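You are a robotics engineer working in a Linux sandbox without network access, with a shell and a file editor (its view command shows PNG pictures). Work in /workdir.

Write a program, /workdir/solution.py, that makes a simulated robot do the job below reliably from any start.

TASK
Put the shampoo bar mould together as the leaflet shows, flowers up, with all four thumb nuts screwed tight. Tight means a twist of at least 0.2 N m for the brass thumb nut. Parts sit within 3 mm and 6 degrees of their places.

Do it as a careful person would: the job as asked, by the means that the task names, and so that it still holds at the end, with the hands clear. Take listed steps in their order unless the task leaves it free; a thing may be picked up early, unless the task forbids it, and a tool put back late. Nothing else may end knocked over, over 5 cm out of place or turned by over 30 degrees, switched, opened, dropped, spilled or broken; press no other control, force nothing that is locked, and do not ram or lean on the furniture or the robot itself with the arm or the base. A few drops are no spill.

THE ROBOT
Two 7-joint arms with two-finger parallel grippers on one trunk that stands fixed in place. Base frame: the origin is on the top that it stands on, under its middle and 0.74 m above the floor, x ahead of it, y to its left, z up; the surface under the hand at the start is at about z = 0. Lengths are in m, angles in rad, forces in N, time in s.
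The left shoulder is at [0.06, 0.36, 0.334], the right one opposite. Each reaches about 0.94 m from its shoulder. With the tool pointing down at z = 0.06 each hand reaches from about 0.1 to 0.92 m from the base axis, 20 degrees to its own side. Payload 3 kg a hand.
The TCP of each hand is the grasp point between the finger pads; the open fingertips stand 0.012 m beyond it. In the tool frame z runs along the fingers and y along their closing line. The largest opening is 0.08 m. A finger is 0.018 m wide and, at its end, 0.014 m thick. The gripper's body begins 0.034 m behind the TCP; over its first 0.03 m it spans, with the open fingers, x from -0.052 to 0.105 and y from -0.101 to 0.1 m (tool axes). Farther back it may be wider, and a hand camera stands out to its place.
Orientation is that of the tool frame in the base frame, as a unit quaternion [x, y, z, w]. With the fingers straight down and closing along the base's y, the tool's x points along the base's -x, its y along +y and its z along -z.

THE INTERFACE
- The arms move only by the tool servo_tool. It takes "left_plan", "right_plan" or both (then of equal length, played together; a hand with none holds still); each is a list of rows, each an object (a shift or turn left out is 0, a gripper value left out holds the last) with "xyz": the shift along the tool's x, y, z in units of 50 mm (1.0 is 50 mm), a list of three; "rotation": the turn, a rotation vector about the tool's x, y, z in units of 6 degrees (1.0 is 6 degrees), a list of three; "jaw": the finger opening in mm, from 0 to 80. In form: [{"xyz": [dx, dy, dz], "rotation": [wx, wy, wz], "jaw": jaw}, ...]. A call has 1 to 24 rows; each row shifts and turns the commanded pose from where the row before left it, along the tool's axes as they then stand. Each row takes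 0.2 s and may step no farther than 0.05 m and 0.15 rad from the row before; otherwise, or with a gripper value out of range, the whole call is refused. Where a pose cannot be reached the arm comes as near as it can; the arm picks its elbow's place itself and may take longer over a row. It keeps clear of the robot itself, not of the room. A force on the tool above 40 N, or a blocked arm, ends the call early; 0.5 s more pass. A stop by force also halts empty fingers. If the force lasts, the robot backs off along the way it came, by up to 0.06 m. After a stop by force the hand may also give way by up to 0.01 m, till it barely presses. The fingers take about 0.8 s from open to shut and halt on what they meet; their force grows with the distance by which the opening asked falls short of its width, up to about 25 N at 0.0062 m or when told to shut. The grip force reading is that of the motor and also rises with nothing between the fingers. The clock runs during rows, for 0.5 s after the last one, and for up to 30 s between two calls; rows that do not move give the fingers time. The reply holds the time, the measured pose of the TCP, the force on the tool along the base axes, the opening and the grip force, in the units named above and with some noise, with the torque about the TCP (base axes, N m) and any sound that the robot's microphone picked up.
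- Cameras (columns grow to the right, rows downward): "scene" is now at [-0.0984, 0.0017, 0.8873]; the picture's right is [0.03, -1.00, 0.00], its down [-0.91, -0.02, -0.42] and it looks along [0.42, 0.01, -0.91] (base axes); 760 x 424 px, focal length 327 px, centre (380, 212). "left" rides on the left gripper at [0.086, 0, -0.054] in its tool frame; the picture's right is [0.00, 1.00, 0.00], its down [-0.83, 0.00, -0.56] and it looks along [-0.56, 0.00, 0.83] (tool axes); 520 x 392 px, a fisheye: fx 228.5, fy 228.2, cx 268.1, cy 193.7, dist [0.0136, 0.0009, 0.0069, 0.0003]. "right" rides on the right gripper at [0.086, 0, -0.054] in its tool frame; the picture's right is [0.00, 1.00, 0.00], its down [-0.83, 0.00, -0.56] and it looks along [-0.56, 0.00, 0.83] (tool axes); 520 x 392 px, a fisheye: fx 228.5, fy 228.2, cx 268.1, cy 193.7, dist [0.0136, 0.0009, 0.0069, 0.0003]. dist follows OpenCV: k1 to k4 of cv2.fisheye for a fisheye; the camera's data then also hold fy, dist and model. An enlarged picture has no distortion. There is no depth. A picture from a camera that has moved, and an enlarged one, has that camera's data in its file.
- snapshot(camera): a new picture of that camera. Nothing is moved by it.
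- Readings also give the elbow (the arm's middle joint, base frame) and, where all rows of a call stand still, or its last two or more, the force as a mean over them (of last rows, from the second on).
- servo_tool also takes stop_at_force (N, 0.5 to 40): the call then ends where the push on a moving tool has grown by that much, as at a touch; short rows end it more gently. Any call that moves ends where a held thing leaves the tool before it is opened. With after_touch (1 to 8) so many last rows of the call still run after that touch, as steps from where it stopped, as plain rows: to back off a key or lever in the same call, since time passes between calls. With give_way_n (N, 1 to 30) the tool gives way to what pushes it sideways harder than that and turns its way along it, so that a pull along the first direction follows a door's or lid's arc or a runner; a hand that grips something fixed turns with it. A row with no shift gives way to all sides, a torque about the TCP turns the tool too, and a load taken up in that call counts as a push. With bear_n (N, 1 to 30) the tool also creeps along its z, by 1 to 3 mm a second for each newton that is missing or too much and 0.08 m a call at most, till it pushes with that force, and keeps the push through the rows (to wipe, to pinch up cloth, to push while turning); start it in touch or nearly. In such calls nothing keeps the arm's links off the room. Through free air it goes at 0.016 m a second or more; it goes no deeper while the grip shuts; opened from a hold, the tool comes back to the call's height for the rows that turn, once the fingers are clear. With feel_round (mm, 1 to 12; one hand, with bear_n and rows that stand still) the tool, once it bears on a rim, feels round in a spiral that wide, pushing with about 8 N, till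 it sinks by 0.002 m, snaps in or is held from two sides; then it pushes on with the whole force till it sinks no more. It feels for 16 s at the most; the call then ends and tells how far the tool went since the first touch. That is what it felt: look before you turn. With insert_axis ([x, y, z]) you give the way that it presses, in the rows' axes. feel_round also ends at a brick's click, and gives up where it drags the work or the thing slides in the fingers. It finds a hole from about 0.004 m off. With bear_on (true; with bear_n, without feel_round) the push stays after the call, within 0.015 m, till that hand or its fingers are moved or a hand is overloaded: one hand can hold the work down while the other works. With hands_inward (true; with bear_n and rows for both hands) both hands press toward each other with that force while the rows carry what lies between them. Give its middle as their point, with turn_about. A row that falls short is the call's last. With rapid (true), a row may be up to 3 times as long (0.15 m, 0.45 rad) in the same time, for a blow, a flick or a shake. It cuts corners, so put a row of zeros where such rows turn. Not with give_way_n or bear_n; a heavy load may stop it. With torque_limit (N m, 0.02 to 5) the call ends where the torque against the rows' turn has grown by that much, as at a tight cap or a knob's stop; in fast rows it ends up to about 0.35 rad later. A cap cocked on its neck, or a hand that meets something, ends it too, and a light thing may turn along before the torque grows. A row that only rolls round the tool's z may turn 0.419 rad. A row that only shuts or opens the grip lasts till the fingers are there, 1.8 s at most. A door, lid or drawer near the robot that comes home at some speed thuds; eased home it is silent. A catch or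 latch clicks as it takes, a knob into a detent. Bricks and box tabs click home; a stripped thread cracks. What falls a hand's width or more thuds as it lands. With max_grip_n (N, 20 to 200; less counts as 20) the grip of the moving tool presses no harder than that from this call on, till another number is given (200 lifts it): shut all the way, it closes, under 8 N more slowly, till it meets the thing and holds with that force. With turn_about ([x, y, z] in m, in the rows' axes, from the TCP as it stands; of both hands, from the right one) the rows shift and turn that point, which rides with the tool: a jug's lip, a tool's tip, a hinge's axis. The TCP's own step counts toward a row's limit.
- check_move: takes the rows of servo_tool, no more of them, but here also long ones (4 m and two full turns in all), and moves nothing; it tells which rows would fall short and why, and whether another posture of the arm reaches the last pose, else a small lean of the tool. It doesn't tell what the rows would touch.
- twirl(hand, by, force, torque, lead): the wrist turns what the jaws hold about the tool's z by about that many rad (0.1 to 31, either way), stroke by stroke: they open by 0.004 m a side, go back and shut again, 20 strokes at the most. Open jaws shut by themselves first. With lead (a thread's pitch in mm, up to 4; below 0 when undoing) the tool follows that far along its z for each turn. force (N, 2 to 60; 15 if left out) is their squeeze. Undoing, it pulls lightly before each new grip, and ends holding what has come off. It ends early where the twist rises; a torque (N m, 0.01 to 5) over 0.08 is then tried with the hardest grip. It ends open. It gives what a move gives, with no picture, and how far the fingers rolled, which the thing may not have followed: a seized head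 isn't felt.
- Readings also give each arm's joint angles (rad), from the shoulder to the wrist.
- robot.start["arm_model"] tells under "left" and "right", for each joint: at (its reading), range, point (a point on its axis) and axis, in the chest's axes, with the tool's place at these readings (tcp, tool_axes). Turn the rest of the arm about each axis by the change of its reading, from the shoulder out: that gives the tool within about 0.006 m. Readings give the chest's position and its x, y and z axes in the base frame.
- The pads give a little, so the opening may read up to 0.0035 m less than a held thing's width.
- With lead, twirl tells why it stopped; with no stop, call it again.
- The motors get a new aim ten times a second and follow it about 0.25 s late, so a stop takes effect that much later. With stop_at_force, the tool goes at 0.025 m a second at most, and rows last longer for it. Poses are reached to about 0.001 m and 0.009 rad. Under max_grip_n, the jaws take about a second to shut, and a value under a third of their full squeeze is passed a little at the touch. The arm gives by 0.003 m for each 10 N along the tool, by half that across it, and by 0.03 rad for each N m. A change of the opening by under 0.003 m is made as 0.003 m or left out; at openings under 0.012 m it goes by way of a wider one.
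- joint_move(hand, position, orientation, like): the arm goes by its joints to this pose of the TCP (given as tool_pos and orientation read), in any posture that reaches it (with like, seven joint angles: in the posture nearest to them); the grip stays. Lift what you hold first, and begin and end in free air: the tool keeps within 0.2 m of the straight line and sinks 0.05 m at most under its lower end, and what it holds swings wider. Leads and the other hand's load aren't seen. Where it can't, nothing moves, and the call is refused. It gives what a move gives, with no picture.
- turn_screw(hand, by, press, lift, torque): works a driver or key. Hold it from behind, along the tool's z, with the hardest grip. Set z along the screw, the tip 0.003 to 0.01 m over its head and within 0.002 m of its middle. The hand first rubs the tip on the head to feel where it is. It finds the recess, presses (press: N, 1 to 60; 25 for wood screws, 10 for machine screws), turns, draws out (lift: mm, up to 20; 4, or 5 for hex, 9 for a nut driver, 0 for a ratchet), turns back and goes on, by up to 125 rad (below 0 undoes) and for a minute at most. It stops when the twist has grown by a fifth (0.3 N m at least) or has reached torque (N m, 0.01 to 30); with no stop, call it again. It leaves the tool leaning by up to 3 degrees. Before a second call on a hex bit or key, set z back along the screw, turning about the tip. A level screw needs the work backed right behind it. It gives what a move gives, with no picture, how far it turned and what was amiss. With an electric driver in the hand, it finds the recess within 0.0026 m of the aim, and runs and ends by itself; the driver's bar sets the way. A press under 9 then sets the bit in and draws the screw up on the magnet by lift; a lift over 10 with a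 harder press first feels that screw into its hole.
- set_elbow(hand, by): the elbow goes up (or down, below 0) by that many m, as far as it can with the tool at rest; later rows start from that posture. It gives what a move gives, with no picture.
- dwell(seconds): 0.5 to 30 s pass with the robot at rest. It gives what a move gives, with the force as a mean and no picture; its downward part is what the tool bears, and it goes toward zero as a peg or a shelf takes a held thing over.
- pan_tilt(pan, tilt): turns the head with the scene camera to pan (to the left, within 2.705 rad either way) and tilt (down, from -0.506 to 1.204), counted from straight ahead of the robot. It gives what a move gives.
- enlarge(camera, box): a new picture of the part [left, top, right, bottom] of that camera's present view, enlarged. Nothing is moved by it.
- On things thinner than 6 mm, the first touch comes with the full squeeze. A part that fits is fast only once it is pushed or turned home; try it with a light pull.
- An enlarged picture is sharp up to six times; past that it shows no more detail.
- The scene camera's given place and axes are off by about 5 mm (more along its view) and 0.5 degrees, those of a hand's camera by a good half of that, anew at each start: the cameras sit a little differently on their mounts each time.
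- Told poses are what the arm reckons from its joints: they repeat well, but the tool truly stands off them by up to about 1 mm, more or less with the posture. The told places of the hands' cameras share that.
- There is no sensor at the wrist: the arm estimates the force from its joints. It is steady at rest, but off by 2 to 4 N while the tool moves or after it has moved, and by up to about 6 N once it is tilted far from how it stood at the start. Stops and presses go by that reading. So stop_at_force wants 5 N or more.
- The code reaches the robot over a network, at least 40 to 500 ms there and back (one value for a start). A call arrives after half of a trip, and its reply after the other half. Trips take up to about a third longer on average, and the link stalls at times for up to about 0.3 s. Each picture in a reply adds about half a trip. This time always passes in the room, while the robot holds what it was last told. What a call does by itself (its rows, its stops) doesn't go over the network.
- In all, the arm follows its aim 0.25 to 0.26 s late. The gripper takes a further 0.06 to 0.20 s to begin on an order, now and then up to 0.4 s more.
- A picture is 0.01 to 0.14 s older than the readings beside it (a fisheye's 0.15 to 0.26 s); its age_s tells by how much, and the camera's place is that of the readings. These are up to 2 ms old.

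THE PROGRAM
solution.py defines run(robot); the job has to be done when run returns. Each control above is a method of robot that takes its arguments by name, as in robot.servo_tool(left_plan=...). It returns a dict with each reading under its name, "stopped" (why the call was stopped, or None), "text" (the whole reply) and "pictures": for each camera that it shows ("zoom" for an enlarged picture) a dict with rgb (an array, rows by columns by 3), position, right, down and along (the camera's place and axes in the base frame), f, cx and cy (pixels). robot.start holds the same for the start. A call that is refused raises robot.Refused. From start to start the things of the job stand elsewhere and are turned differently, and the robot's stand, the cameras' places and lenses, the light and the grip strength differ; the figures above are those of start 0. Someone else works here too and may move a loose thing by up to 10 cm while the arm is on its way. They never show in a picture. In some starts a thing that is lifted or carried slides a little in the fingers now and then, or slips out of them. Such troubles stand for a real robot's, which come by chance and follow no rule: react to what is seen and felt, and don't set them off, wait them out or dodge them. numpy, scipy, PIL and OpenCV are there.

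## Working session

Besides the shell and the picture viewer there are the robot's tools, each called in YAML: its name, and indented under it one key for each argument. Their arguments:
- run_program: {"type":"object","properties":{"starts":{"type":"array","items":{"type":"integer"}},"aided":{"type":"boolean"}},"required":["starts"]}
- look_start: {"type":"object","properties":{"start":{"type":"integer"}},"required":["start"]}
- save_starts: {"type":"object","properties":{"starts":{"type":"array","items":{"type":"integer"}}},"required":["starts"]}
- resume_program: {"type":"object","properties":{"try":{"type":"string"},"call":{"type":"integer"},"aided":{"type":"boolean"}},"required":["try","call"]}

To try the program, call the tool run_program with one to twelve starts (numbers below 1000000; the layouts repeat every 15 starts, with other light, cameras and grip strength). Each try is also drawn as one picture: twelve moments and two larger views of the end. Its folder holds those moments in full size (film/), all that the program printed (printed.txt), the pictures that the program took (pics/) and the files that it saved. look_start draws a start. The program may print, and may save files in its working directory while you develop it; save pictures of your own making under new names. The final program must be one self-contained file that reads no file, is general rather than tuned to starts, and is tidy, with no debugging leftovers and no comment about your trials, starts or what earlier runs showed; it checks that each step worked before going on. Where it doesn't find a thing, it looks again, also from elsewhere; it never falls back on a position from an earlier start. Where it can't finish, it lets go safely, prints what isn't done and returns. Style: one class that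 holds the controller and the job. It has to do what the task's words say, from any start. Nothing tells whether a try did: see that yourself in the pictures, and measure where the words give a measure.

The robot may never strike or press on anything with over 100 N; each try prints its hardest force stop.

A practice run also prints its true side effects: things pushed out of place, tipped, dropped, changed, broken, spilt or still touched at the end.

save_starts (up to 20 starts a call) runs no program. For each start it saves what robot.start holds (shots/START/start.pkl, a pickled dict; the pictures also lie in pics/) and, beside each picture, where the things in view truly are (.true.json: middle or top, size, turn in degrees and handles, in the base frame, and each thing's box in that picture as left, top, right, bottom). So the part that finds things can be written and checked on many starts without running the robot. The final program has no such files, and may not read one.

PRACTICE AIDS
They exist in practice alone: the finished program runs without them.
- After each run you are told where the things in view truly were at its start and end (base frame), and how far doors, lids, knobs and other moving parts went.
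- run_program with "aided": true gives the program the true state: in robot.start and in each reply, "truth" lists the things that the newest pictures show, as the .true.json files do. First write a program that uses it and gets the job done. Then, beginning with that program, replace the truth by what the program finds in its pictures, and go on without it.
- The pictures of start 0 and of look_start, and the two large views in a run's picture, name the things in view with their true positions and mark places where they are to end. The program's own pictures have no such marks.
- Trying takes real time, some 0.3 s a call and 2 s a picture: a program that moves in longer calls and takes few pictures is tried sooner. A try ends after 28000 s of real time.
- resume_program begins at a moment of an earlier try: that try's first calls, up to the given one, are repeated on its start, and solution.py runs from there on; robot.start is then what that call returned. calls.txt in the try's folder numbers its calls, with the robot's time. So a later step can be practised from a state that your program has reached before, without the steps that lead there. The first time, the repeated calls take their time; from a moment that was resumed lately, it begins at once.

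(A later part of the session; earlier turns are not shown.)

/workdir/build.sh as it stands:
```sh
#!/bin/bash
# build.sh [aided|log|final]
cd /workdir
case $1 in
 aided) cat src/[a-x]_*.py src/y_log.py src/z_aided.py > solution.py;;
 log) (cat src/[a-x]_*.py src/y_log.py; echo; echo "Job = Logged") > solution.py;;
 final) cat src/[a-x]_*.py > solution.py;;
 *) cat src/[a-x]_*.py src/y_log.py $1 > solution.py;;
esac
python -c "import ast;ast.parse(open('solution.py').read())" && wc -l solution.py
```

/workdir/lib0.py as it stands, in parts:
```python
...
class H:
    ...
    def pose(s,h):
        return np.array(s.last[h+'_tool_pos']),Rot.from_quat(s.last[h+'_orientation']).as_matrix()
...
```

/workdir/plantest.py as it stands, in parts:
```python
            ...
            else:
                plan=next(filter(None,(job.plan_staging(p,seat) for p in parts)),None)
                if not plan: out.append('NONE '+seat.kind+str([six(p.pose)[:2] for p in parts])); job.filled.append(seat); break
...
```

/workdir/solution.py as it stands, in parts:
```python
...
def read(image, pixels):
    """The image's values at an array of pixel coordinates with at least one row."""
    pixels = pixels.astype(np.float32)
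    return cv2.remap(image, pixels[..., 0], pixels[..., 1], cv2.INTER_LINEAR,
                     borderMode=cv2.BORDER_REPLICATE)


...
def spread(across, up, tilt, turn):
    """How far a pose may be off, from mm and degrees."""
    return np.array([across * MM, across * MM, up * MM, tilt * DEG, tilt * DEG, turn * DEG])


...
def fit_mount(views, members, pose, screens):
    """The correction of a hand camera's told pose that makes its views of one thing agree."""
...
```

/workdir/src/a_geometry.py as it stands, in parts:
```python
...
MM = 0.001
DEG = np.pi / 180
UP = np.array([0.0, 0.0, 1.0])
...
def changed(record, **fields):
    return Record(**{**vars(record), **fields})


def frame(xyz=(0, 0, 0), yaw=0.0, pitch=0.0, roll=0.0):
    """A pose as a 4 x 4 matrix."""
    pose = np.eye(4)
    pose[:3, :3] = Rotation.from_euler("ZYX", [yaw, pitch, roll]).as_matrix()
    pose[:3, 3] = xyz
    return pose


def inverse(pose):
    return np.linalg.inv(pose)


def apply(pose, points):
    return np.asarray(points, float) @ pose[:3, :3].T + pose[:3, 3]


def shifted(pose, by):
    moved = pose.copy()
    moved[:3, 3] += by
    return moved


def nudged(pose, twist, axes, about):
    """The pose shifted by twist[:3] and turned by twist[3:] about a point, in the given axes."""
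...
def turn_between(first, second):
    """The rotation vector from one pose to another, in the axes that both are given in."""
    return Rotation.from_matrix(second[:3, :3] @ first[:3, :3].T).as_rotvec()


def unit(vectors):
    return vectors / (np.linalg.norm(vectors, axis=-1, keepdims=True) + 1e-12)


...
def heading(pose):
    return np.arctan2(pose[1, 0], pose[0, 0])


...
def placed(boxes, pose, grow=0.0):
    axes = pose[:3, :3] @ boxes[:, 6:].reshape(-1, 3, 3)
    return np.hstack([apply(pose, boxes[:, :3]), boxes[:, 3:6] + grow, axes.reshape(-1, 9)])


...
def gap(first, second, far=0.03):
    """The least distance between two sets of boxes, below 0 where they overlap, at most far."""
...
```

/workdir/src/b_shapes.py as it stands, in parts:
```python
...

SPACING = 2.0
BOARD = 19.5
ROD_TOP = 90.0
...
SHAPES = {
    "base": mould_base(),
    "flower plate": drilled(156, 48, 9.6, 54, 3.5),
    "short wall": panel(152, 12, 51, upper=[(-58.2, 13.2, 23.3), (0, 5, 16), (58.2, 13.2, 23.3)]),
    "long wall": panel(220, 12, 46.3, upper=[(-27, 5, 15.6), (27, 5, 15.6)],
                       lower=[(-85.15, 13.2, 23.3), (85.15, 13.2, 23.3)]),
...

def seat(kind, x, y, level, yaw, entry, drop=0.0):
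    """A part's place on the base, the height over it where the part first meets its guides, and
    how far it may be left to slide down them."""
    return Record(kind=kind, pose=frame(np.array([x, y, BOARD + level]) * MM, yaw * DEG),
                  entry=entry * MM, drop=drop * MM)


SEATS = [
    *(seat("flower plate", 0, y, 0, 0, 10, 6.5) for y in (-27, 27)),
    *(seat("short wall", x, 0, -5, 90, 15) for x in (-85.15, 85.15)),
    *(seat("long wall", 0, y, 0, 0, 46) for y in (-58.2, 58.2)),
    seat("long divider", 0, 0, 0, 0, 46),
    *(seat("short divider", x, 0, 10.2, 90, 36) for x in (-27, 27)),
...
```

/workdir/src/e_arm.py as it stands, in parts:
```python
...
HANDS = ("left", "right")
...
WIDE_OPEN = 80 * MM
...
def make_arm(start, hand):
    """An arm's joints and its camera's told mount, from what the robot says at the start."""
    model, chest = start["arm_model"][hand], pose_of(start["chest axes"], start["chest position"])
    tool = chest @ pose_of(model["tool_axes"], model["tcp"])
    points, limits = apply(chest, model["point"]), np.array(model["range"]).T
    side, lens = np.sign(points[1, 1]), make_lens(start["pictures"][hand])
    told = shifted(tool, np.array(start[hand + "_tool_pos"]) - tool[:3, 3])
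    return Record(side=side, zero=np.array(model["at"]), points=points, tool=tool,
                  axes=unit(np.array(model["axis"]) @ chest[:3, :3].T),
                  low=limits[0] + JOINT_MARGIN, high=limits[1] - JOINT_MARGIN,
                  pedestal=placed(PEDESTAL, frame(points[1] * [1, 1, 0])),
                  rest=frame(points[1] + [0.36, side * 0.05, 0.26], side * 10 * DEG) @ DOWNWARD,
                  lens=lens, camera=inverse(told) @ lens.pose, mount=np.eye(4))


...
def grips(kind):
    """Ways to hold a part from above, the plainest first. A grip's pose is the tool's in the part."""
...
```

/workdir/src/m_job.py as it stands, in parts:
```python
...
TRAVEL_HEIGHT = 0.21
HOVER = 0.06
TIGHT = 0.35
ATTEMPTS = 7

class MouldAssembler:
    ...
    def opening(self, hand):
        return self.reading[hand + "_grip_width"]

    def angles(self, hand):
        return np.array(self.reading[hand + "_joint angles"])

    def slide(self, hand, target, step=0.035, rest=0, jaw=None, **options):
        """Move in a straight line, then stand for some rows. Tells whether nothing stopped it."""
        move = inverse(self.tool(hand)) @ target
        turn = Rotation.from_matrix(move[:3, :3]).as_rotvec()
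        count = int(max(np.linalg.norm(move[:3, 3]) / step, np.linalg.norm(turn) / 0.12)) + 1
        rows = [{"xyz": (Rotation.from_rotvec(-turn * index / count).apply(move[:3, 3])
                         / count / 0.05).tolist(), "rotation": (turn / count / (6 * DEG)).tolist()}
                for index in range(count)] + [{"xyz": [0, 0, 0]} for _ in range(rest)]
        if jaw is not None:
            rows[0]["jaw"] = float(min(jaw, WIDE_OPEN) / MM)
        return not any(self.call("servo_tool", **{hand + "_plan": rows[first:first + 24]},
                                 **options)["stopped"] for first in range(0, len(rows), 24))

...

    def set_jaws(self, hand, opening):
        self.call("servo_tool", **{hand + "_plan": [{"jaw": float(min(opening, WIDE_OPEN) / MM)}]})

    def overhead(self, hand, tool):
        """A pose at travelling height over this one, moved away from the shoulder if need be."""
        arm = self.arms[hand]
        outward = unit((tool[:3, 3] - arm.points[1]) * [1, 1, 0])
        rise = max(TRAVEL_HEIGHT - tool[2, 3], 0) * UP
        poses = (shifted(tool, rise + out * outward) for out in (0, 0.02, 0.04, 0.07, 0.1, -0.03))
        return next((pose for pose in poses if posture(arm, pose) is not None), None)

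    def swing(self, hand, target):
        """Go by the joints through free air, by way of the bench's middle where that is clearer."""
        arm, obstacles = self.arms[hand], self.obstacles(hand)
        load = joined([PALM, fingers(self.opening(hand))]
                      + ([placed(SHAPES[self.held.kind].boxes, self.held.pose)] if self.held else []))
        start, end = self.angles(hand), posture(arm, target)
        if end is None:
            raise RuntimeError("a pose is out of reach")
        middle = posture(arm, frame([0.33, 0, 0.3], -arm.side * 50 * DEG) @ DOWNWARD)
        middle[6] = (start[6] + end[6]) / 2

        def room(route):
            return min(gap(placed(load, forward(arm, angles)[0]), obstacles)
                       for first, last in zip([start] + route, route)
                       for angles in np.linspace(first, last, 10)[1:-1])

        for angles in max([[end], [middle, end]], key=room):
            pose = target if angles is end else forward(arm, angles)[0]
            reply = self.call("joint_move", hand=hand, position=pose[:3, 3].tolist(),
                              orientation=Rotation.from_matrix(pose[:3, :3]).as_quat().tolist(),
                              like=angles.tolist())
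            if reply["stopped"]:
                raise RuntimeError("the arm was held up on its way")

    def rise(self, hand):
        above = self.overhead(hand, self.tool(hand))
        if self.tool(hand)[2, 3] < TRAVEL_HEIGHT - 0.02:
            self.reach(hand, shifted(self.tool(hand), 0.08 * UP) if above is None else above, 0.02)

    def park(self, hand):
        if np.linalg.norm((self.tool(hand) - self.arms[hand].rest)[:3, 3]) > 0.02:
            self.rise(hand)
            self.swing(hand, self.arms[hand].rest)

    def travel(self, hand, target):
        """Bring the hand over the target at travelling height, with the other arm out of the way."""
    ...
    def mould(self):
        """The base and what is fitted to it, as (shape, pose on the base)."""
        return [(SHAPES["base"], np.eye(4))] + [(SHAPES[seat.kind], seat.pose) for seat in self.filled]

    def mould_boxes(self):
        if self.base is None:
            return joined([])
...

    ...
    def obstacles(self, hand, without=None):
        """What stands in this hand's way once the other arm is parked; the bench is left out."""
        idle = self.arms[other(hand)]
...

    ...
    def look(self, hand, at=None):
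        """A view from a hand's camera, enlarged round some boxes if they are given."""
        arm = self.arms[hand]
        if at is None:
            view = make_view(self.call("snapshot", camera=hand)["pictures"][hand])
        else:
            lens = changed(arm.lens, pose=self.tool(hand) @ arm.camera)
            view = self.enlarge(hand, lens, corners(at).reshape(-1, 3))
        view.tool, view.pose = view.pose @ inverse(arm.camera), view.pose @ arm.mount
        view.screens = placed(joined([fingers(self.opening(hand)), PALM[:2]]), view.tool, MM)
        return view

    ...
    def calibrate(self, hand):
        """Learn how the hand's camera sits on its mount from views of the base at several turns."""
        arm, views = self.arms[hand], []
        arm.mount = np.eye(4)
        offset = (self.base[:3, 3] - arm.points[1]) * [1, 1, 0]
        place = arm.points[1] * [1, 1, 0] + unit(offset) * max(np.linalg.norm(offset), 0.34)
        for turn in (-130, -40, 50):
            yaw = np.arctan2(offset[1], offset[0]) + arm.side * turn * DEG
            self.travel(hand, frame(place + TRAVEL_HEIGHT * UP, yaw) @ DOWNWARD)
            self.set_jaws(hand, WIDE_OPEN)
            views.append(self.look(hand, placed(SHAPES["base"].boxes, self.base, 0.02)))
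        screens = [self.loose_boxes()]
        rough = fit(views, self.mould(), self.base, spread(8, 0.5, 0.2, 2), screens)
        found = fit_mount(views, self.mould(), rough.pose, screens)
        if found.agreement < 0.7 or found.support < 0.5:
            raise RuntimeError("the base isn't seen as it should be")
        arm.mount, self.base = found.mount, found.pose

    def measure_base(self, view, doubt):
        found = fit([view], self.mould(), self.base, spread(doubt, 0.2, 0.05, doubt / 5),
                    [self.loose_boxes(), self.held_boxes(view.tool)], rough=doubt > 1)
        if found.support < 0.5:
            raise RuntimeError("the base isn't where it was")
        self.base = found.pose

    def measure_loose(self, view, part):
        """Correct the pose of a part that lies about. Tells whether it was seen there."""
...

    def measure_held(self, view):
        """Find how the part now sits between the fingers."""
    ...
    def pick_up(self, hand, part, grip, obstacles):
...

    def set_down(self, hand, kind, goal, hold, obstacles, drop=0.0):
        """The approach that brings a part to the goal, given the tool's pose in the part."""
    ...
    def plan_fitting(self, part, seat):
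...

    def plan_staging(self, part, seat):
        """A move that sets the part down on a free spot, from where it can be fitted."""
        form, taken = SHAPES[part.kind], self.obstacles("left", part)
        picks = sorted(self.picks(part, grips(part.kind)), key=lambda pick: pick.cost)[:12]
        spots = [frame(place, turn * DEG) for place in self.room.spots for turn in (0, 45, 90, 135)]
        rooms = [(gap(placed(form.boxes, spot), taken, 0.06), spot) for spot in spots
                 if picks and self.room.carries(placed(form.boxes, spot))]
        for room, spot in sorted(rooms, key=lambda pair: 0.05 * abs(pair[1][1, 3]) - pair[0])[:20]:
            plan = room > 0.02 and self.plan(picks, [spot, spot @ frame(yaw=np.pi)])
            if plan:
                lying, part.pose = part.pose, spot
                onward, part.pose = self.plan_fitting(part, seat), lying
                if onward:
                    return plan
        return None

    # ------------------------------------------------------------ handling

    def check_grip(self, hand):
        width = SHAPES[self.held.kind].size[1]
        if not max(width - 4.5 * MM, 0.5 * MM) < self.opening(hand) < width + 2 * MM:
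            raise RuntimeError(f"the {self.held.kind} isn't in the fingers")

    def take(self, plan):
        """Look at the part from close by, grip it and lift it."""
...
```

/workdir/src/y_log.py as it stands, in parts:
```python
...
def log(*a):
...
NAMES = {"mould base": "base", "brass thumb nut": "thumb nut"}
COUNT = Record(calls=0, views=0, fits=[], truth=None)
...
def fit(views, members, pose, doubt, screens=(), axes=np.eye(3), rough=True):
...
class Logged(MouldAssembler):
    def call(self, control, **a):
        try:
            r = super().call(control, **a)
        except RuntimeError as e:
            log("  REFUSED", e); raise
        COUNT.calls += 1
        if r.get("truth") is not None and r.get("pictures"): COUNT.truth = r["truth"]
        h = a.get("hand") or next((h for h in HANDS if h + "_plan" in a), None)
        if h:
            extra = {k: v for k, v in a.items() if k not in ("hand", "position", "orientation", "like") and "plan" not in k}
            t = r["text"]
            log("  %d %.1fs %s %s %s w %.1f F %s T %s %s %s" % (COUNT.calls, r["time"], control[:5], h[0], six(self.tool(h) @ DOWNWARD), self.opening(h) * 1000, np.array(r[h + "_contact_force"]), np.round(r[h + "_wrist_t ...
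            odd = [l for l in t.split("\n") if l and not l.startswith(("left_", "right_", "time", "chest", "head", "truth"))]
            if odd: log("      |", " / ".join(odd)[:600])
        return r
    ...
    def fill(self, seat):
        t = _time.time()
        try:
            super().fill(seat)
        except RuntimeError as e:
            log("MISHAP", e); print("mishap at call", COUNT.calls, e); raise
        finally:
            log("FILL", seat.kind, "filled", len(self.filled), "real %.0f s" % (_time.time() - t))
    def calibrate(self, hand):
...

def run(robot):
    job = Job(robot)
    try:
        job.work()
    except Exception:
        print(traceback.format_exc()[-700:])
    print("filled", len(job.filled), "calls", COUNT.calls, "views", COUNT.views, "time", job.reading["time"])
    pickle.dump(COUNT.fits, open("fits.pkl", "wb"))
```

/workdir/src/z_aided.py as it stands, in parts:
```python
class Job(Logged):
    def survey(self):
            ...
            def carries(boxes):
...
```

```bash
cd /workdir; ls -l --time-style=full-iso runs/01[234]*/{solution.py,log.txt,film} -d | awk '{print $7,$9}'; grep -h "^E" runs/012*/log.txt; grep -h "^E" runs/013*/log.txt | cut -d']' -f1,2
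```

```text
00:40:23.914892701 runs/012_start1/film
00:40:06.786892075 runs/012_start1/log.txt
00:38:19.581461201 runs/012_start1/solution.py
00:40:35.246893115 runs/012_start16/film
00:40:18.182892491 runs/012_start16/log.txt
00:38:23.131771599 runs/012_start16/solution.py
00:40:28.254892859 runs/012_start31/film
00:40:12.198058709 runs/012_start31/log.txt
00:38:23.738323433 runs/012_start31/solution.py
E jm 4.4 [-0.5, 0.0, 0.1, 0.01, -0.16, 0.16] [1.033, 0.131, 0.054, 2.246, -0.012, 0.764, -0.583]
E [0, 0, -60] 5.6 [0.2, 0.1, 0.3, 0.09, -0.08, 0.08] [1.026, 0.246, 0.059, 2.271, -0.026, 0.623, -0.572]
E [0, 0, 0] 6.5 [0.1, -0.1, 0.0, 0.09, -0.08, 0.08] [1.025, 0.246, 0.059, 2.271, -0.026, 0.621, -0.572]
E [0, 0, 0] 7.3 [0.1, -0.1, 0.0, 0.09, -0.08, 0.08] [1.025, 0.246, 0.059, 2.271, -0.026, 0.621, -0.572]
E [0, 0, 0] 8.2 [0.1, -0.1, 0.0, 0.09, -0.08, 0.08] [1.025, 0.246, 0.059, 2.271, -0.026, 0.621, -0.572]
E [0.3, 0, 0] 9.0 [-0.1, -0.1, 0.0, 0.09, -0.08, 0.08] [1.025, 0.246, 0.059, 2.271, -0.026, 0.621, -0.572]
E [0.3, 0, 0] 9.9 [-0.4, -0.1, 0.0, 0.09, -0.08, 0.08] [1.025, 0.246, 0.059, 2.271, -0.026, 0.621, -0.572]
E [0.3, 0, 0] 10.7 [0.3, -0.1, 0.1, 0.09, -0.08, 0.08] [1.025, 0.248, 0.059, 2.269, -0.026, 0.623, -0.574]
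E [0.3, 0, 0] 11.6 [-0.0, -0.1, 0.1, 0.09, -0.08, 0.08] [1.025, 0.248, 0.059, 2.269, -0.026, 0.623, -0.574]
E [0.3, 0, 0] 12.4 [-0.3, -0.1, 0.1, 0.09, -0.08, 0.08] [1.025, 0.248, 0.059, 2.269, -0.026, 0.623, -0.574]
E [0.3, 0, 0] 13.3 [0.2, 0.2, 0.0, 0.09, -0.08, 0.08] [1.023, 0.25, 0.059, 2.267, -0.026, 0.623, -0.576]
E [0.3, 0, 0] 14.2 [-0.2, 0.2, -0.1, 0.09, -0.08, 0.08] [1.023, 0.25, 0.059, 2.267, -0.026, 0.623, -0.576]
E [-0.3, 0, 0] 15.0 [0.1, 0.2, -0.1, 0.09, -0.08, 0.08] [1.023, 0.25, 0.059, 2.267, -0.026, 0.623, -0.576]
E [-0.3, 0, 0] 15.9 [0.5, 0.2, 0.0, 0.09, -0.08, 0.08] [1.023, 0.25, 0.059, 2.267, -0.026, 0.623, -0.576]
E [-0.3, 0, 0] 16.7 [-0.3, 0.0, -0.2, 0.09, -0.08, 0.08] [1.025, 0.248, 0.059, 2.269, -0.026, 0.621, -0.574]
E [-0.3, 0, 0] 17.6 [0.1, -0.1, -0.2, 0.09, -0.08, 0.08] [1.025, 0.248, 0.059, 2.269, -0.026, 0.621, -0.574]
E [-0.3, 0, 0] 18.4 [0.4, -0.1, -0.2, 0.09, -0.08, 0.08] [1.025, 0.248, 0.059, 2.269, -0.026, 0.621, -0.574]
E [-0.3, 0, 0] 19.3 [-0.3, 0.1, -0.5, 0.09, -0.08, 0.08] [1.025, 0.248, 0.061, 2.272, -0.026, 0.621, -0.572]
E [-0.3, 0, 0] 20.1 [0.1, 0.1, -0.4, 0.09, -0.08, 0.08] [1.025, 0.248, 0.061, 2.271, -0.026, 0.621, -0.572]
E [0, 0, -10] 21.4 [0.1, 0.0, 0.1, 0.09, -0.08, 0.08] [1.025, 0.269, 0.061, 2.272, -0.03, 0.599, -0.571]
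E [0, 0, -10] 22.6 [-0.2, 0.0, 0.0, 0.09, -0.08, 0.08] [1.023, 0.29, 0.061, 2.272, -0.033, 0.578, -0.567]
E [0, 0, 20] 23.5 [-0.1, -0.4, -0.3, 0.09, -0.08, 0.08] [1.019, 0.246, 0.066, 2.274, -0.028, 0.62, -0.571]
E [0, 0, -10] 24.8 [0.0, -0.1, 0.2, 0.09, -0.08, 0.08] [1.018, 0.267, 0.066, 2.274, -0.031, 0.599, -0.569]
E [3, 0, 0] 25.6 [0.5, 0.0, -0.1, 0.09, -0.08, 0.08] [1.014, 0.272, 0.066, 2.267, -0.031, 0.602, -0.574]
E [-3, 0, 0] 26.5 [0.1, -0.2, -0.1, 0.09, -0.08, 0.08] [1.018, 0.269, 0.068, 2.274, -0.033, 0.599, -0.567]
E [0, 3, 0] 27.3 [0.1, -0.5, -0.2, 0.09, -0.08, 0.08] [1.018, 0.274, 0.068, 2.265, -0.033, 0.602, -0.565]
E [0, -3, 0] 28.2 [0.1, 0.4, -0.1, 0.09, -0.08, 0.08] [1.016, 0.269, 0.068, 2.272, -0.033, 0.599, -0.567]
E jm[1, 0, 0] 29.1 [0.1, 0.5, -0.1, 0.09, -0.08, 0.08] [1.016, 0.271, 0.068, 2.269, -0.033, 0.6, -0.569]
E jm[-1, 0.5, 0] 30.0 [0.1, 0.0, -0.3, 0.09, -0.08, 0.08] [1.016, 0.271, 0.068, 2.271, -0.033, 0.599, -0.567]
E jm[0, -1, 0] 30.9 [0.1, -0.1, -0.2, 0.09, -0.08, 0.08] [1.016, 0.267, 0.068, 2.274, -0.033, 0.597, -0.569]
E jm 4.4 [-0.3, 0.2, 0.1, -0.16, -0.01, 0.0] [1.037, 0.133, 0.051, 2.241, -0.014, 0.771, -0.578]
E [0, 0, -60] 5.8 [0.3, 0.1, -0.5, -0.16, -0.01, -0.09] [1.028, 0.25, 0.058, 2.267, -0.03, 0.628, -0.565]
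E [0, 0, 0] 6.7 [0.1, 0.0, -0.2, -0.16, -0.01, -0.09] [1.028, 0.25, 0.058, 2.267, -0.028, 0.628, -0.567]
E [0, 0, 0] 7.6 [0.1, 0.0, -0.2, -0.16, -0.01, -0.09] [1.028, 0.25, 0.058, 2.267, -0.028, 0.628, -0.567]
E [0, 0, 0] 8.5 [0.1, 0.0, -0.2, -0.16, -0.01, -0.09] [1.028, 0.25, 0.058, 2.267, -0.028, 0.628, -0.567]
E [0.3, 0, 0] 9.5 [-0.2, 0.0, -0.2, -0.16, -0.01, -0.09] [1.028, 0.25, 0.058, 2.267, -0.028, 0.628, -0.567]
E [0.3, 0, 0] 10.4 [-0.5, 0.0, -0.2, -0.16, -0.01, -0.09] [1.028, 0.25, 0.058, 2.267, -0.028, 0.628, -0.567]
E [0.3, 0, 0] 11.3 [0.4, 0.1, -0.3, -0.16, -0.01, -0.09] [1.028, 0.25, 0.056, 2.265, -0.028, 0.63, -0.569]
E [0.3, 0, 0] 12.3 [-0.0, 0.1, -0.2, -0.16, -0.01, -0.09] [1.028, 0.25, 0.056, 2.265, -0.028, 0.628, -0.569]
E [0.3, 0, 0] 13.2 [-0.3, 0.1, -0.2, -0.16, -0.01, -0.09] [1.028, 0.25, 0.058, 2.265, -0.028, 0.628, -0.569]
E [0.3, 0, 0] 14.1 [0.3, 0.1, -0.2, -0.16, -0.01, -0.09] [1.026, 0.251, 0.056, 2.264, -0.028, 0.63, -0.571]
E [0.3, 0, 0] 15.1 [-0.1, 0.2, -0.2, -0.16, -0.01, -0.09] [1.026, 0.251, 0.056, 2.264, -0.028, 0.63, -0.569]
E [-0.3, 0, 0] 16.0 [0.2, 0.2, -0.2, -0.16, -0.01, -0.09] [1.026, 0.251, 0.056, 2.264, -0.028, 0.63, -0.569]
E [-0.3, 0, 0] 16.9 [-0.4, 0.1, -0.4, -0.16, -0.01, -0.09] [1.028, 0.25, 0.058, 2.265, -0.028, 0.628, -0.567]
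E [-0.3, 0, 0] 17.8 [-0.1, 0.1, -0.3, -0.16, -0.01, -0.09] [1.028, 0.25, 0.058, 2.265, -0.028, 0.628, -0.567]
E [-0.3, 0, 0] 18.8 [0.2, 0.1, -0.3, -0.16, -0.01, -0.09] [1.028, 0.25, 0.058, 2.265, -0.028, 0.628, -0.567]
E [-0.3, 0, 0] 19.7 [0.5, 0.1, -0.3, -0.16, -0.01, -0.09] [1.028, 0.25, 0.058, 2.265, -0.028, 0.628, -0.567]
E [-0.3, 0, 0] 20.6 [-0.2, 0.1, -0.3, -0.16, -0.01, -0.09] [1.028, 0.25, 0.058, 2.267, -0.03, 0.628, -0.565]
E [-0.3, 0, 0] 21.6 [0.1, 0.1, -0.2, -0.16, -0.01, -0.09] [1.028, 0.25, 0.058, 2.267, -0.028, 0.628, -0.567]
E [0, 0, -10] 22.9 [0.1, 0.0, -0.5, -0.16, -0.01, -0.09] [1.028, 0.271, 0.058, 2.267, -0.031, 0.606, -0.564]
E [0, 0, -10] 24.2 [0.3, 0.2, 0.6, -0.15, -0.17, -0.09] [1.026, 0.291, 0.058, 2.269, -0.035, 0.585, -0.562]
E [0, 0, 20] 25.1 [0.0, -0.3, -0.2, -0.16, -0.01, -0.09] [1.023, 0.248, 0.063, 2.269, -0.031, 0.628, -0.565]
E [0, 0, -10] 26.5 [0.3, 0.0, 0.3, -0.16, -0.01, -0.09] [1.021, 0.271, 0.065, 2.269, -0.035, 0.607, -0.562]
E [3, 0, 0] 27.4 [-0.4, 0.4, 0.3, -0.16, -0.01, -0.09] [1.018, 0.272, 0.063, 2.264, -0.035, 0.609, -0.567]
E [-3, 0, 0] 28.3 [-0.3, 0.0, 0.3, -0.15, -0.17, -0.09] [1.021, 0.269, 0.065, 2.271, -0.035, 0.606, -0.56]
E [0, 3, 0] 29.2 [0.2, -0.0, 0.2, -0.32, -0.02, -0.09] [1.023, 0.276, 0.066, 2.258, -0.037, 0.611, -0.559]
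E [0, -3, 0] 30.3 [-0.4, 0.0, 0.4, -0.15, -0.17, -0.09] [1.019, 0.269, 0.066, 2.271, -0.035, 0.606, -0.56]
E jm[1, 0, 0] 31.2 [-0.2, 0.1, 0.2, -0.16, -0.01, -0.09] [1.019, 0.271, 0.066, 2.267, -0.035, 0.607, -0.562]
E jm[-1, 0.5, 0] 32.4 [0.3, 0.1, 0.2, -0.16, -0.01, -0.09] [1.019, 0.271, 0.066, 2.267, -0.037, 0.607, -0.56]
E jm[0, -1, 0] 33.3 [0.2, 0.2, 0.3, -0.16, -0.01, -0.09] [1.018, 0.269, 0.066, 2.271, -0.035, 0.606, -0.562]
E jm 4.4 [-0.5, -0.1, -0.9, -0.08, -0.09, 0.16] [1.042, 0.133, 0.045, 2.244, -0.01, 0.766, -0.583]
E [0, 0, -60] 5.7 [-0.2, 0.5, 0.0, -0.08, -0.09, 0.16] [1.033, 0.248, 0.052, 2.267, -0.026, 0.627, -0.572]
E [0, 0, 0] 6.5 [-0.1, 0.3, 0.3, -0.08, -0.09, 0.16] [1.033, 0.248, 0.052, 2.269, -0.026, 0.627, -0.572]
E [0, 0, 0] 7.4 [-0.2, 0.3, 0.3, -0.08, -0.09, 0.16] [1.033, 0.248, 0.052, 2.269, -0.026, 0.627, -0.572]
E [0, 0, 0] 8.3 [-0.1, 0.3, 0.3, -0.08, -0.09, 0.16] [1.033, 0.248, 0.052, 2.269, -0.026, 0.627, -0.572]
E [0.3, 0, 0] 9.1 [-0.4, 0.3, 0.3, -0.08, -0.09, 0.16] [1.033, 0.248, 0.052, 2.269, -0.026, 0.627, -0.572]
E [0.3, 0, 0] 10.0 [-0.7, 0.3, 0.3, -0.08, -0.09, 0.16] [1.033, 0.248, 0.052, 2.269, -0.026, 0.627, -0.572]
E [0.3, 0, 0] 10.9 [0.3, 0.3, 0.1, -0.08, -0.09, 0.16] [1.031, 0.25, 0.052, 2.265, -0.026, 0.628, -0.574]
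E [0.3, 0, 0] 11.8 [-0.0, 0.3, 0.1, -0.08, -0.09, 0.16] [1.031, 0.25, 0.052, 2.265, -0.026, 0.628, -0.574]
E [0.3, 0, 0] 12.6 [-0.3, 0.4, 0.1, -0.08, -0.09, 0.16] [1.031, 0.25, 0.052, 2.265, -0.026, 0.628, -0.574]
E [0.3, 0, 0] 13.5 [0.3, 0.5, 0.2, -0.08, -0.09, 0.16] [1.031, 0.251, 0.052, 2.264, -0.024, 0.628, -0.576]
E [0.3, 0, 0] 14.3 [-0.2, 0.6, 0.2, -0.08, -0.09, 0.16] [1.031, 0.251, 0.052, 2.264, -0.026, 0.628, -0.576]
E [-0.3, 0, 0] 15.2 [0.2, 0.6, 0.2, -0.08, -0.09, 0.16] [1.031, 0.251, 0.052, 2.264, -0.026, 0.628, -0.576]
E [-0.3, 0, 0] 16.1 [0.4, 0.6, 0.2, -0.08, -0.09, 0.16] [1.031, 0.251, 0.052, 2.264, -0.026, 0.628, -0.576]
E [-0.3, 0, 0] 16.9 [-0.0, 0.4, 0.2, -0.08, -0.09, 0.16] [1.031, 0.25, 0.052, 2.265, -0.026, 0.627, -0.574]
E [-0.3, 0, 0] 17.8 [0.4, 0.3, 0.1, -0.08, -0.09, 0.16] [1.031, 0.25, 0.052, 2.265, -0.026, 0.628, -0.574]
E [-0.3, 0, 0] 18.7 [0.7, 0.3, 0.1, -0.08, -0.09, 0.16] [1.031, 0.25, 0.052, 2.265, -0.026, 0.628, -0.574]
E [-0.3, 0, 0] 19.6 [-0.4, 0.1, 0.2, -0.08, -0.09, 0.16] [1.033, 0.248, 0.052, 2.269, -0.026, 0.627, -0.572]
E [-0.3, 0, 0] 20.4 [0.0, 0.1, 0.2, -0.08, -0.09, 0.16] [1.033, 0.248, 0.052, 2.269, -0.026, 0.627, -0.572]
E [0, 0, -10] 21.7 [0.1, 0.4, 0.4, -0.08, -0.09, 0.16] [1.031, 0.269, 0.054, 2.269, -0.03, 0.604, -0.571]
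E [0, 0, -10] 23.0 [0.0, 0.4, 0.3, -0.08, -0.09, 0.16] [1.031, 0.291, 0.054, 2.269, -0.031, 0.583, -0.567]
E [0, 0, 20] 23.8 [0.1, -0.1, -0.2, -0.08, -0.09, 0.16] [1.026, 0.248, 0.059, 2.269, -0.028, 0.625, -0.571]
E [0, 0, -10] 25.1 [0.1, 0.4, 0.6, -0.08, -0.09, 0.16] [1.026, 0.269, 0.059, 2.269, -0.031, 0.606, -0.567]
E [3, 0, 0] 26.0 [-0.1, 0.2, 0.4, -0.16, -0.01, 0.16] [1.023, 0.272, 0.059, 2.265, -0.031, 0.606, -0.572]
E [-3, 0, 0] 26.9 [0.0, -0.4, 0.2, -0.08, -0.09, 0.16] [1.025, 0.267, 0.059, 2.272, -0.031, 0.604, -0.569]
E [0, 3, 0] 27.7 [-0.5, 0.2, 0.3, -0.16, -0.01, 0.16] [1.028, 0.276, 0.061, 2.26, -0.033, 0.609, -0.564]
E [0, -3, 0] 28.6 [0.2, 0.4, 0.5, -0.08, -0.09, 0.16] [1.025, 0.269, 0.061, 2.271, -0.031, 0.604, -0.567]
E jm[1, 0, 0] 29.5 [0.1, 0.5, 0.4, -0.08, -0.09, 0.16] [1.023, 0.271, 0.061, 2.267, -0.031, 0.606, -0.569]
E jm[-1, 0.5, 0] 30.5 [0.1, -0.2, 0.2, -0.08, -0.09, 0.16] [1.025, 0.269, 0.061, 2.269, -0.033, 0.604, -0.567]
E jm[0, -1, 0] 31.4 [0.2, -0.1, 0.3, -0.08, -0.09, 0.16] [1.023, 0.267, 0.061, 2.272, -0.031, 0.602, -0.569]grep: runs/013*/log.txt: No such file or directory
```

```bash
cd /workdir && python - <<'E'
s=open('src/m_job.py').read()
def sub(a,b,new):
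    global s
    i=s.index(a); j=s.index(b,i); s=s[:i]+new+s[j:]
sub("    def slide(","    def set_jaws",'''    def slide(self, hand, target, step=0.04, rest=0, jaw=None, **options):
        """Move in a straight line, then stand for some rows. Tells whether nothing stopped it.

        The rows count from the pose last commanded, so that the servo's errors don't add up.
        """
        arm = self.arms[hand]
        start, move = arm.aim, inverse(arm.aim) @ target
        shift, turn = move[:3, 3], Rotation.from_matrix(move[:3, :3]).as_rotvec()
        count = min(int(max(np.linalg.norm(shift) / step, np.linalg.norm(turn) / 0.12)) + 1, 24 - rest)
        rows = [{"xyz": (Rotation.from_rotvec(-turn * index / count).apply(shift)
                         / count / 0.05).tolist(), "rotation": (turn / count / (6 * DEG)).tolist()}
                for index in range(count)] + [{"xyz": [0, 0, 0]} for _ in range(rest)]
        if jaw is not None:
            rows[0]["jaw"] = float(min(jaw, WIDE_OPEN) / MM)
        stopped = self.call("servo_tool", **{hand + "_plan": rows}, **options)["stopped"]
        if stopped:
            done = (inverse(start) @ self.tool(hand))[:3, 3] @ shift / (shift @ shift + 1e-12)
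            target = nudged(start, done * np.r_[shift, turn], start[:3, :3], start[:3, 3])
        arrived = np.linalg.norm((self.tool(hand) - target)[:3, 3]) < 5 * MM
        arm.aim = target if arrived else self.tool(hand)
        return arrived and not stopped

    def reach(self, hand, target, **options):
        """Slide to a pose that has to be reached."""
        if not self.slide(hand, target, **options):
            self.refused.append((hand, target))
            raise RuntimeError("the hand was held up on its way")

''')
s=s.replace('''                              like=angles.tolist())
            if reply["stopped"]:''','''                              like=angles.tolist())
            arm.aim = self.tool(hand) if reply["stopped"] else pose
            if reply["stopped"]:''')
sub("    def rise(","    def park",'''    def rise(self, hand):
        aim = self.arms[hand].aim
        if aim[2, 3] < TRAVEL_HEIGHT - 0.02:
            above = self.overhead(hand, aim)
            self.reach(hand, shifted(aim, 0.08 * UP) if above is None else above, step=0.045)

''')
s=s.replace('''        view.tool, view.pose = view.pose @ inverse(arm.camera), view.pose @ arm.mount
''','''        view.tool = self.tool(hand)
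        view.tool[:3, :3] = view.pose[:3, :3] @ arm.camera[:3, :3].T
        view.pose = view.tool @ arm.camera @ arm.mount
''')
s=s.replace('''            self.set_jaws(hand, WIDE_OPEN)
            views''','''            views''').replace("fit_mount(views, self.mould(), rough.pose, screens)","fit_mount(views, self.mould(), on_mat(rough.pose), screens)")
s=s.replace("fit([view], self.mould(), self.base, spread(doubt, 0.2, 0.05, doubt / 5),","fit([view], self.mould(), on_mat(self.base), spread(doubt, 0.5, 0.1, doubt / 4),")
sub("    def plan_staging(","    # ------------------------------------------------------------ handling",'''    def plan_staging(self, part, picks, seat):
        """A move that sets the part down on a free spot, from where it can be fitted."""
        form, taken = SHAPES[part.kind], self.obstacles("left", part)
        spots = [frame(place, turn * DEG) for place in self.room.spots for turn in (0, 45, 90, 135)]
        rooms = [(gap(placed(form.boxes, spot), taken, 0.06), spot) for spot in spots
                 if picks and self.room.carries(placed(form.boxes, spot))]
        for room, spot in sorted(rooms, key=lambda pair: 0.05 * abs(pair[1][1, 3]) - pair[0])[:20]:
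            plan = room > 0.02 and self.plan(picks, [spot, spot @ frame(yaw=np.pi)])
            if plan:
                lying, part.pose = part.pose, spot
                onward, part.pose = self.plan_fitting(part, seat), lying
                if onward:
                    return plan
        return None

''')
sub("    def check_grip(","def run(",'''    def holding(self, hand):
        width = SHAPES[self.held.kind].size[1]
        return max(width - 4.5 * MM, 0.5 * MM) < self.opening(hand) < width + 2 * MM

    def check_grip(self, hand):
        if not self.holding(hand):
            raise RuntimeError(f"the {self.held.kind} isn't in the fingers")

    def take(self, plan):
        """Look at the part from close by, grip it and lift it."""
        hand, part, pick = plan.hand, plan.part, plan.pick
        self.travel(hand, pick.hover)
        self.reach(hand, pick.hover, jaw=pick.opening + 8 * MM, rest=1)
        view = self.look(hand, placed(SHAPES[part.kind].boxes, part.pose, 0.025))
        if not self.measure_loose(view, part):
            raise RuntimeError(f"the {part.kind} isn't where it was")
        pick = self.pick_up(hand, part, plan.grip, self.obstacles(hand, part))
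        if not pick:
            raise RuntimeError(f"there is no room to grip the {part.kind}")
        near = shifted(pick.tool, 0.025 * pick.way)
        self.reach(hand, near, step=0.015, jaw=pick.opening)
        self.reach(hand, pick.tool, step=0.005, stop_at_force=8)
        self.loose = [lying for lying in self.loose if lying is not part]
        self.held = Record(kind=part.kind, hand=hand, pose=inverse(plan.grip.pose))
        self.set_jaws(hand, 0)
        self.check_grip(hand)
        self.reach(hand, shifted(pick.tool, 0.015 * pick.way), step=0.005, stop_at_force=15)
        self.reach(hand, pick.hover)
        self.check_grip(hand)

    def release(self, hand, opening):
        self.set_jaws(hand, opening)
        self.held = None
        self.reach(hand, shifted(self.arms[hand].aim, HOVER * UP), step=0.025, rest=1)

    def stage(self, plan):
        """Set the part down on the free spot that the plan names."""
        hand, kind = plan.hand, plan.part.kind
        self.travel(hand, plan.put.hover)
        self.reach(hand, shifted(plan.put.tool, 0.04 * UP), rest=1)
        self.check_grip(hand)
        self.measure_held(self.look(hand))
        tool = plan.goal @ inverse(self.held.pose)
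        self.reach(hand, shifted(tool, 0.012 * UP), step=0.02)
        self.slide(hand, shifted(tool, -0.5 * MM * UP), step=0.004, stop_at_force=6)
        self.release(hand, plan.put.opening)
        self.loose.append(Record(kind=kind, pose=plan.goal))

    def aim_at(self, hand, seat, goal, doubt):
        """Look at the base and the held part. Gives the approach that takes the part home."""
        self.check_grip(hand)
        view = self.look(hand)
        self.measure_base(view, doubt)
        self.measure_held(view)
        put = self.set_down(hand, seat.kind, self.base @ goal, inverse(self.held.pose),
                            self.obstacles(hand), seat.drop)
        if not put:
            raise RuntimeError(f"the {seat.kind} can't be fitted as it is held")
        return changed(put, ready=shifted(put.tool, (seat.entry - put.height + 7 * MM) * UP))

    def line_up(self, hand, seat, goal, put):
        """Hold the part just over its guides, looking again until it needs no correction."""
        for _ in range(3):
            self.reach(hand, put.ready, rest=1)
            put = self.aim_at(hand, seat, goal, 1)
            if apart(put.ready, self.arms[hand].aim, 0.1) < 2.5 * MM:
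                break
        self.reach(hand, shifted(put.ready, -3 * MM * UP))
        return put

    def insert(self, plan, seat):
        """Lower the part into its seat, let go and check that it sits there."""
        hand, goal = plan.hand, inverse(self.base) @ plan.goal
        self.travel(hand, shifted(plan.put.tool, seat.entry * UP))
        put = self.aim_at(hand, seat, goal, 4)
        for _ in range(4):
            put = self.line_up(hand, seat, goal, put)
            home = put.tool if put.height else shifted(put.tool, -MM * UP)
            self.slide(hand, home, step=0.005, stop_at_force=9)
            put = self.aim_at(hand, seat, goal, 1)
            if apart(put.tool @ self.held.pose, self.tool(hand) @ self.held.pose, 0.08) < 2.5 * MM:
                break
            self.slide(hand, shifted(self.arms[hand].aim, (put.ready - self.tool(hand))[2, 3] * UP),
                       step=0.01)
        else:
            raise RuntimeError(f"the {seat.kind} doesn't go in")
        self.release(hand, put.opening)
        view = self.look(hand)
        self.measure_base(view, 1)
        found = fit([view], [(SHAPES[seat.kind], np.eye(4))], self.base @ seat.pose,
                    spread(1.5, 3, 2, 1), [self.mould_boxes()])
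        self.filled.append(seat)

    def screw_on(self, plan, seat):
        hand, goal = plan.hand, inverse(self.base) @ plan.goal
        self.travel(hand, shifted(plan.put.tool, seat.entry * UP))
        put = self.line_up(hand, seat, goal, self.aim_at(hand, seat, goal, 4))
        self.slide(hand, put.tool, step=0.002, stop_at_force=5)
        for _ in range(6):
            reply = self.call("twirl", hand=hand, by=31, force=15, torque=TIGHT, lead=1)
            self.arms[hand].aim = self.tool(hand)
            self.look(hand)
            if reply["stopped"] or self.tool(hand)[2, 3] < put.tool[2, 3] - 0.002:
                break
        self.release(hand, put.opening)
        self.measure_base(self.look(hand), 2)
        self.filled.append(seat)

    # ------------------------------------------------------------ the job

    def fill(self, seat):
        """Fit a part to the seat, or make a move that prepares for it."""
        parts = [part for part in self.loose if part.kind == seat.kind]
        plans = [plan for plan in (self.plan_fitting(part, seat) for part in parts) if plan]
        if plans:
            plan = min(plans, key=lambda plan: plan.cost)
            self.take(plan)
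            (self.screw_on if seat.kind == "thumb nut" else self.insert)(plan, seat)
            return
        for part in parts:
            picks = sorted(self.picks(part, grips(part.kind)), key=lambda pick: pick.cost)[:12]
            plan = self.plan_staging(part, picks, seat)
            if plan:
                self.take(plan)
                self.stage(plan)
                return
        raise RuntimeError(f"no {seat.kind} is found that can be taken")

    def recover(self, seat):
        """Set down what is still in the fingers, clear the hand and survey the bench anew."""
        hand = self.working
        if self.held and self.holding(hand):
            self.rise(hand)
            part = Record(kind=self.held.kind, pose=np.eye(4))
            pick = Record(hand=hand, part=part, cost=0, obstacles=self.obstacles(hand),
                          grip=Record(pose=inverse(self.held.pose), cost=0))
            plan = self.plan_staging(part, [pick], seat)
            if plan:
                self.stage(plan)
        if self.held:
            self.release(hand, max(self.opening(hand), SHAPES[self.held.kind].size[1]) + 8 * MM)
        self.park(hand)
        self.survey()

    def work(self):
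        for hand in HANDS:
            self.park(hand)
        self.survey()
        for hand in HANDS:
            self.calibrate(hand)
        for seat in SEATS:
            for _ in range(ATTEMPTS):
                try:
                    self.fill(seat)
                except RuntimeError:
                    self.recover(seat)
                if any(seat is done for done in self.filled):
                    break
            else:
                return
        self.park(self.working)


''')
s=s.replace("ATTEMPTS = 7","ATTEMPTS = 4")
open('src/m_job.py','w').write(s)
s=open('src/e_arm.py').read()
s=s.replace("lens=lens, camera=","aim=told, lens=lens, camera=")
open('src/e_arm.py','w').write(s)
s=open('src/a_geometry.py').read()
s=s.replace('''def unit(vectors)''','''def apart(first, second, lever):
    """How far two poses differ at a point that lies the lever's length from their origin."""
    return np.linalg.norm(np.r_[(first - second)[:3, 3], lever * turn_between(first, second)])


def unit(vectors)''')
open('src/a_geometry.py','w').write(s)
s=open('src/b_shapes.py').read()
s=s.replace("SPACING = 2.0","SPACING = 2.0\nMAT = 8.2").replace("def seat(kind",'''def on_mat(pose):
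    """The pose laid level on the mat."""
    return frame([*pose[:2, 3], MAT * MM], heading(pose))


def seat(kind''')
open('src/b_shapes.py','w').write(s)
s=open('src/y_log.py').read()
s=s.replace('"truth"))]','"truth", "right joints", "left joints", "hardest", "stops so", "stopped in"))]').replace('"STOP " + r["stopped"] if','"STOP " + r["stopped"][:150] if')
s=s.replace('''            log("MISHAP", e); print("mishap at call", COUNT.calls, e); raise''','''            log("MISHAP", e, [(x["name"], x["centre"], x["yaw"], x["tilt"]) for x in COUNT.truth or () if NAMES.get(x["name"], x["name"]) == seat.kind]); print("mishap at call", COUNT.calls, e); raise''').replace('''            log("FILL",''','''            pickle.dump(COUNT.fits, open("fits.pkl", "wb"))
            log("FILL",''')
open('src/y_log.py','w').write(s)
s=open('plantest.py').read()
s=s.replace("job.plan_staging(p,seat)","job.plan_staging(p,sorted(job.picks(p, grips(p.kind)), key=lambda pick: pick.cost)[:12],seat)")
open('plantest.py','w').write(s)
E
./build.sh aided; python -m pyflakes solution.py 2>/dev/null | head
```

```text
1206 solution.py
```

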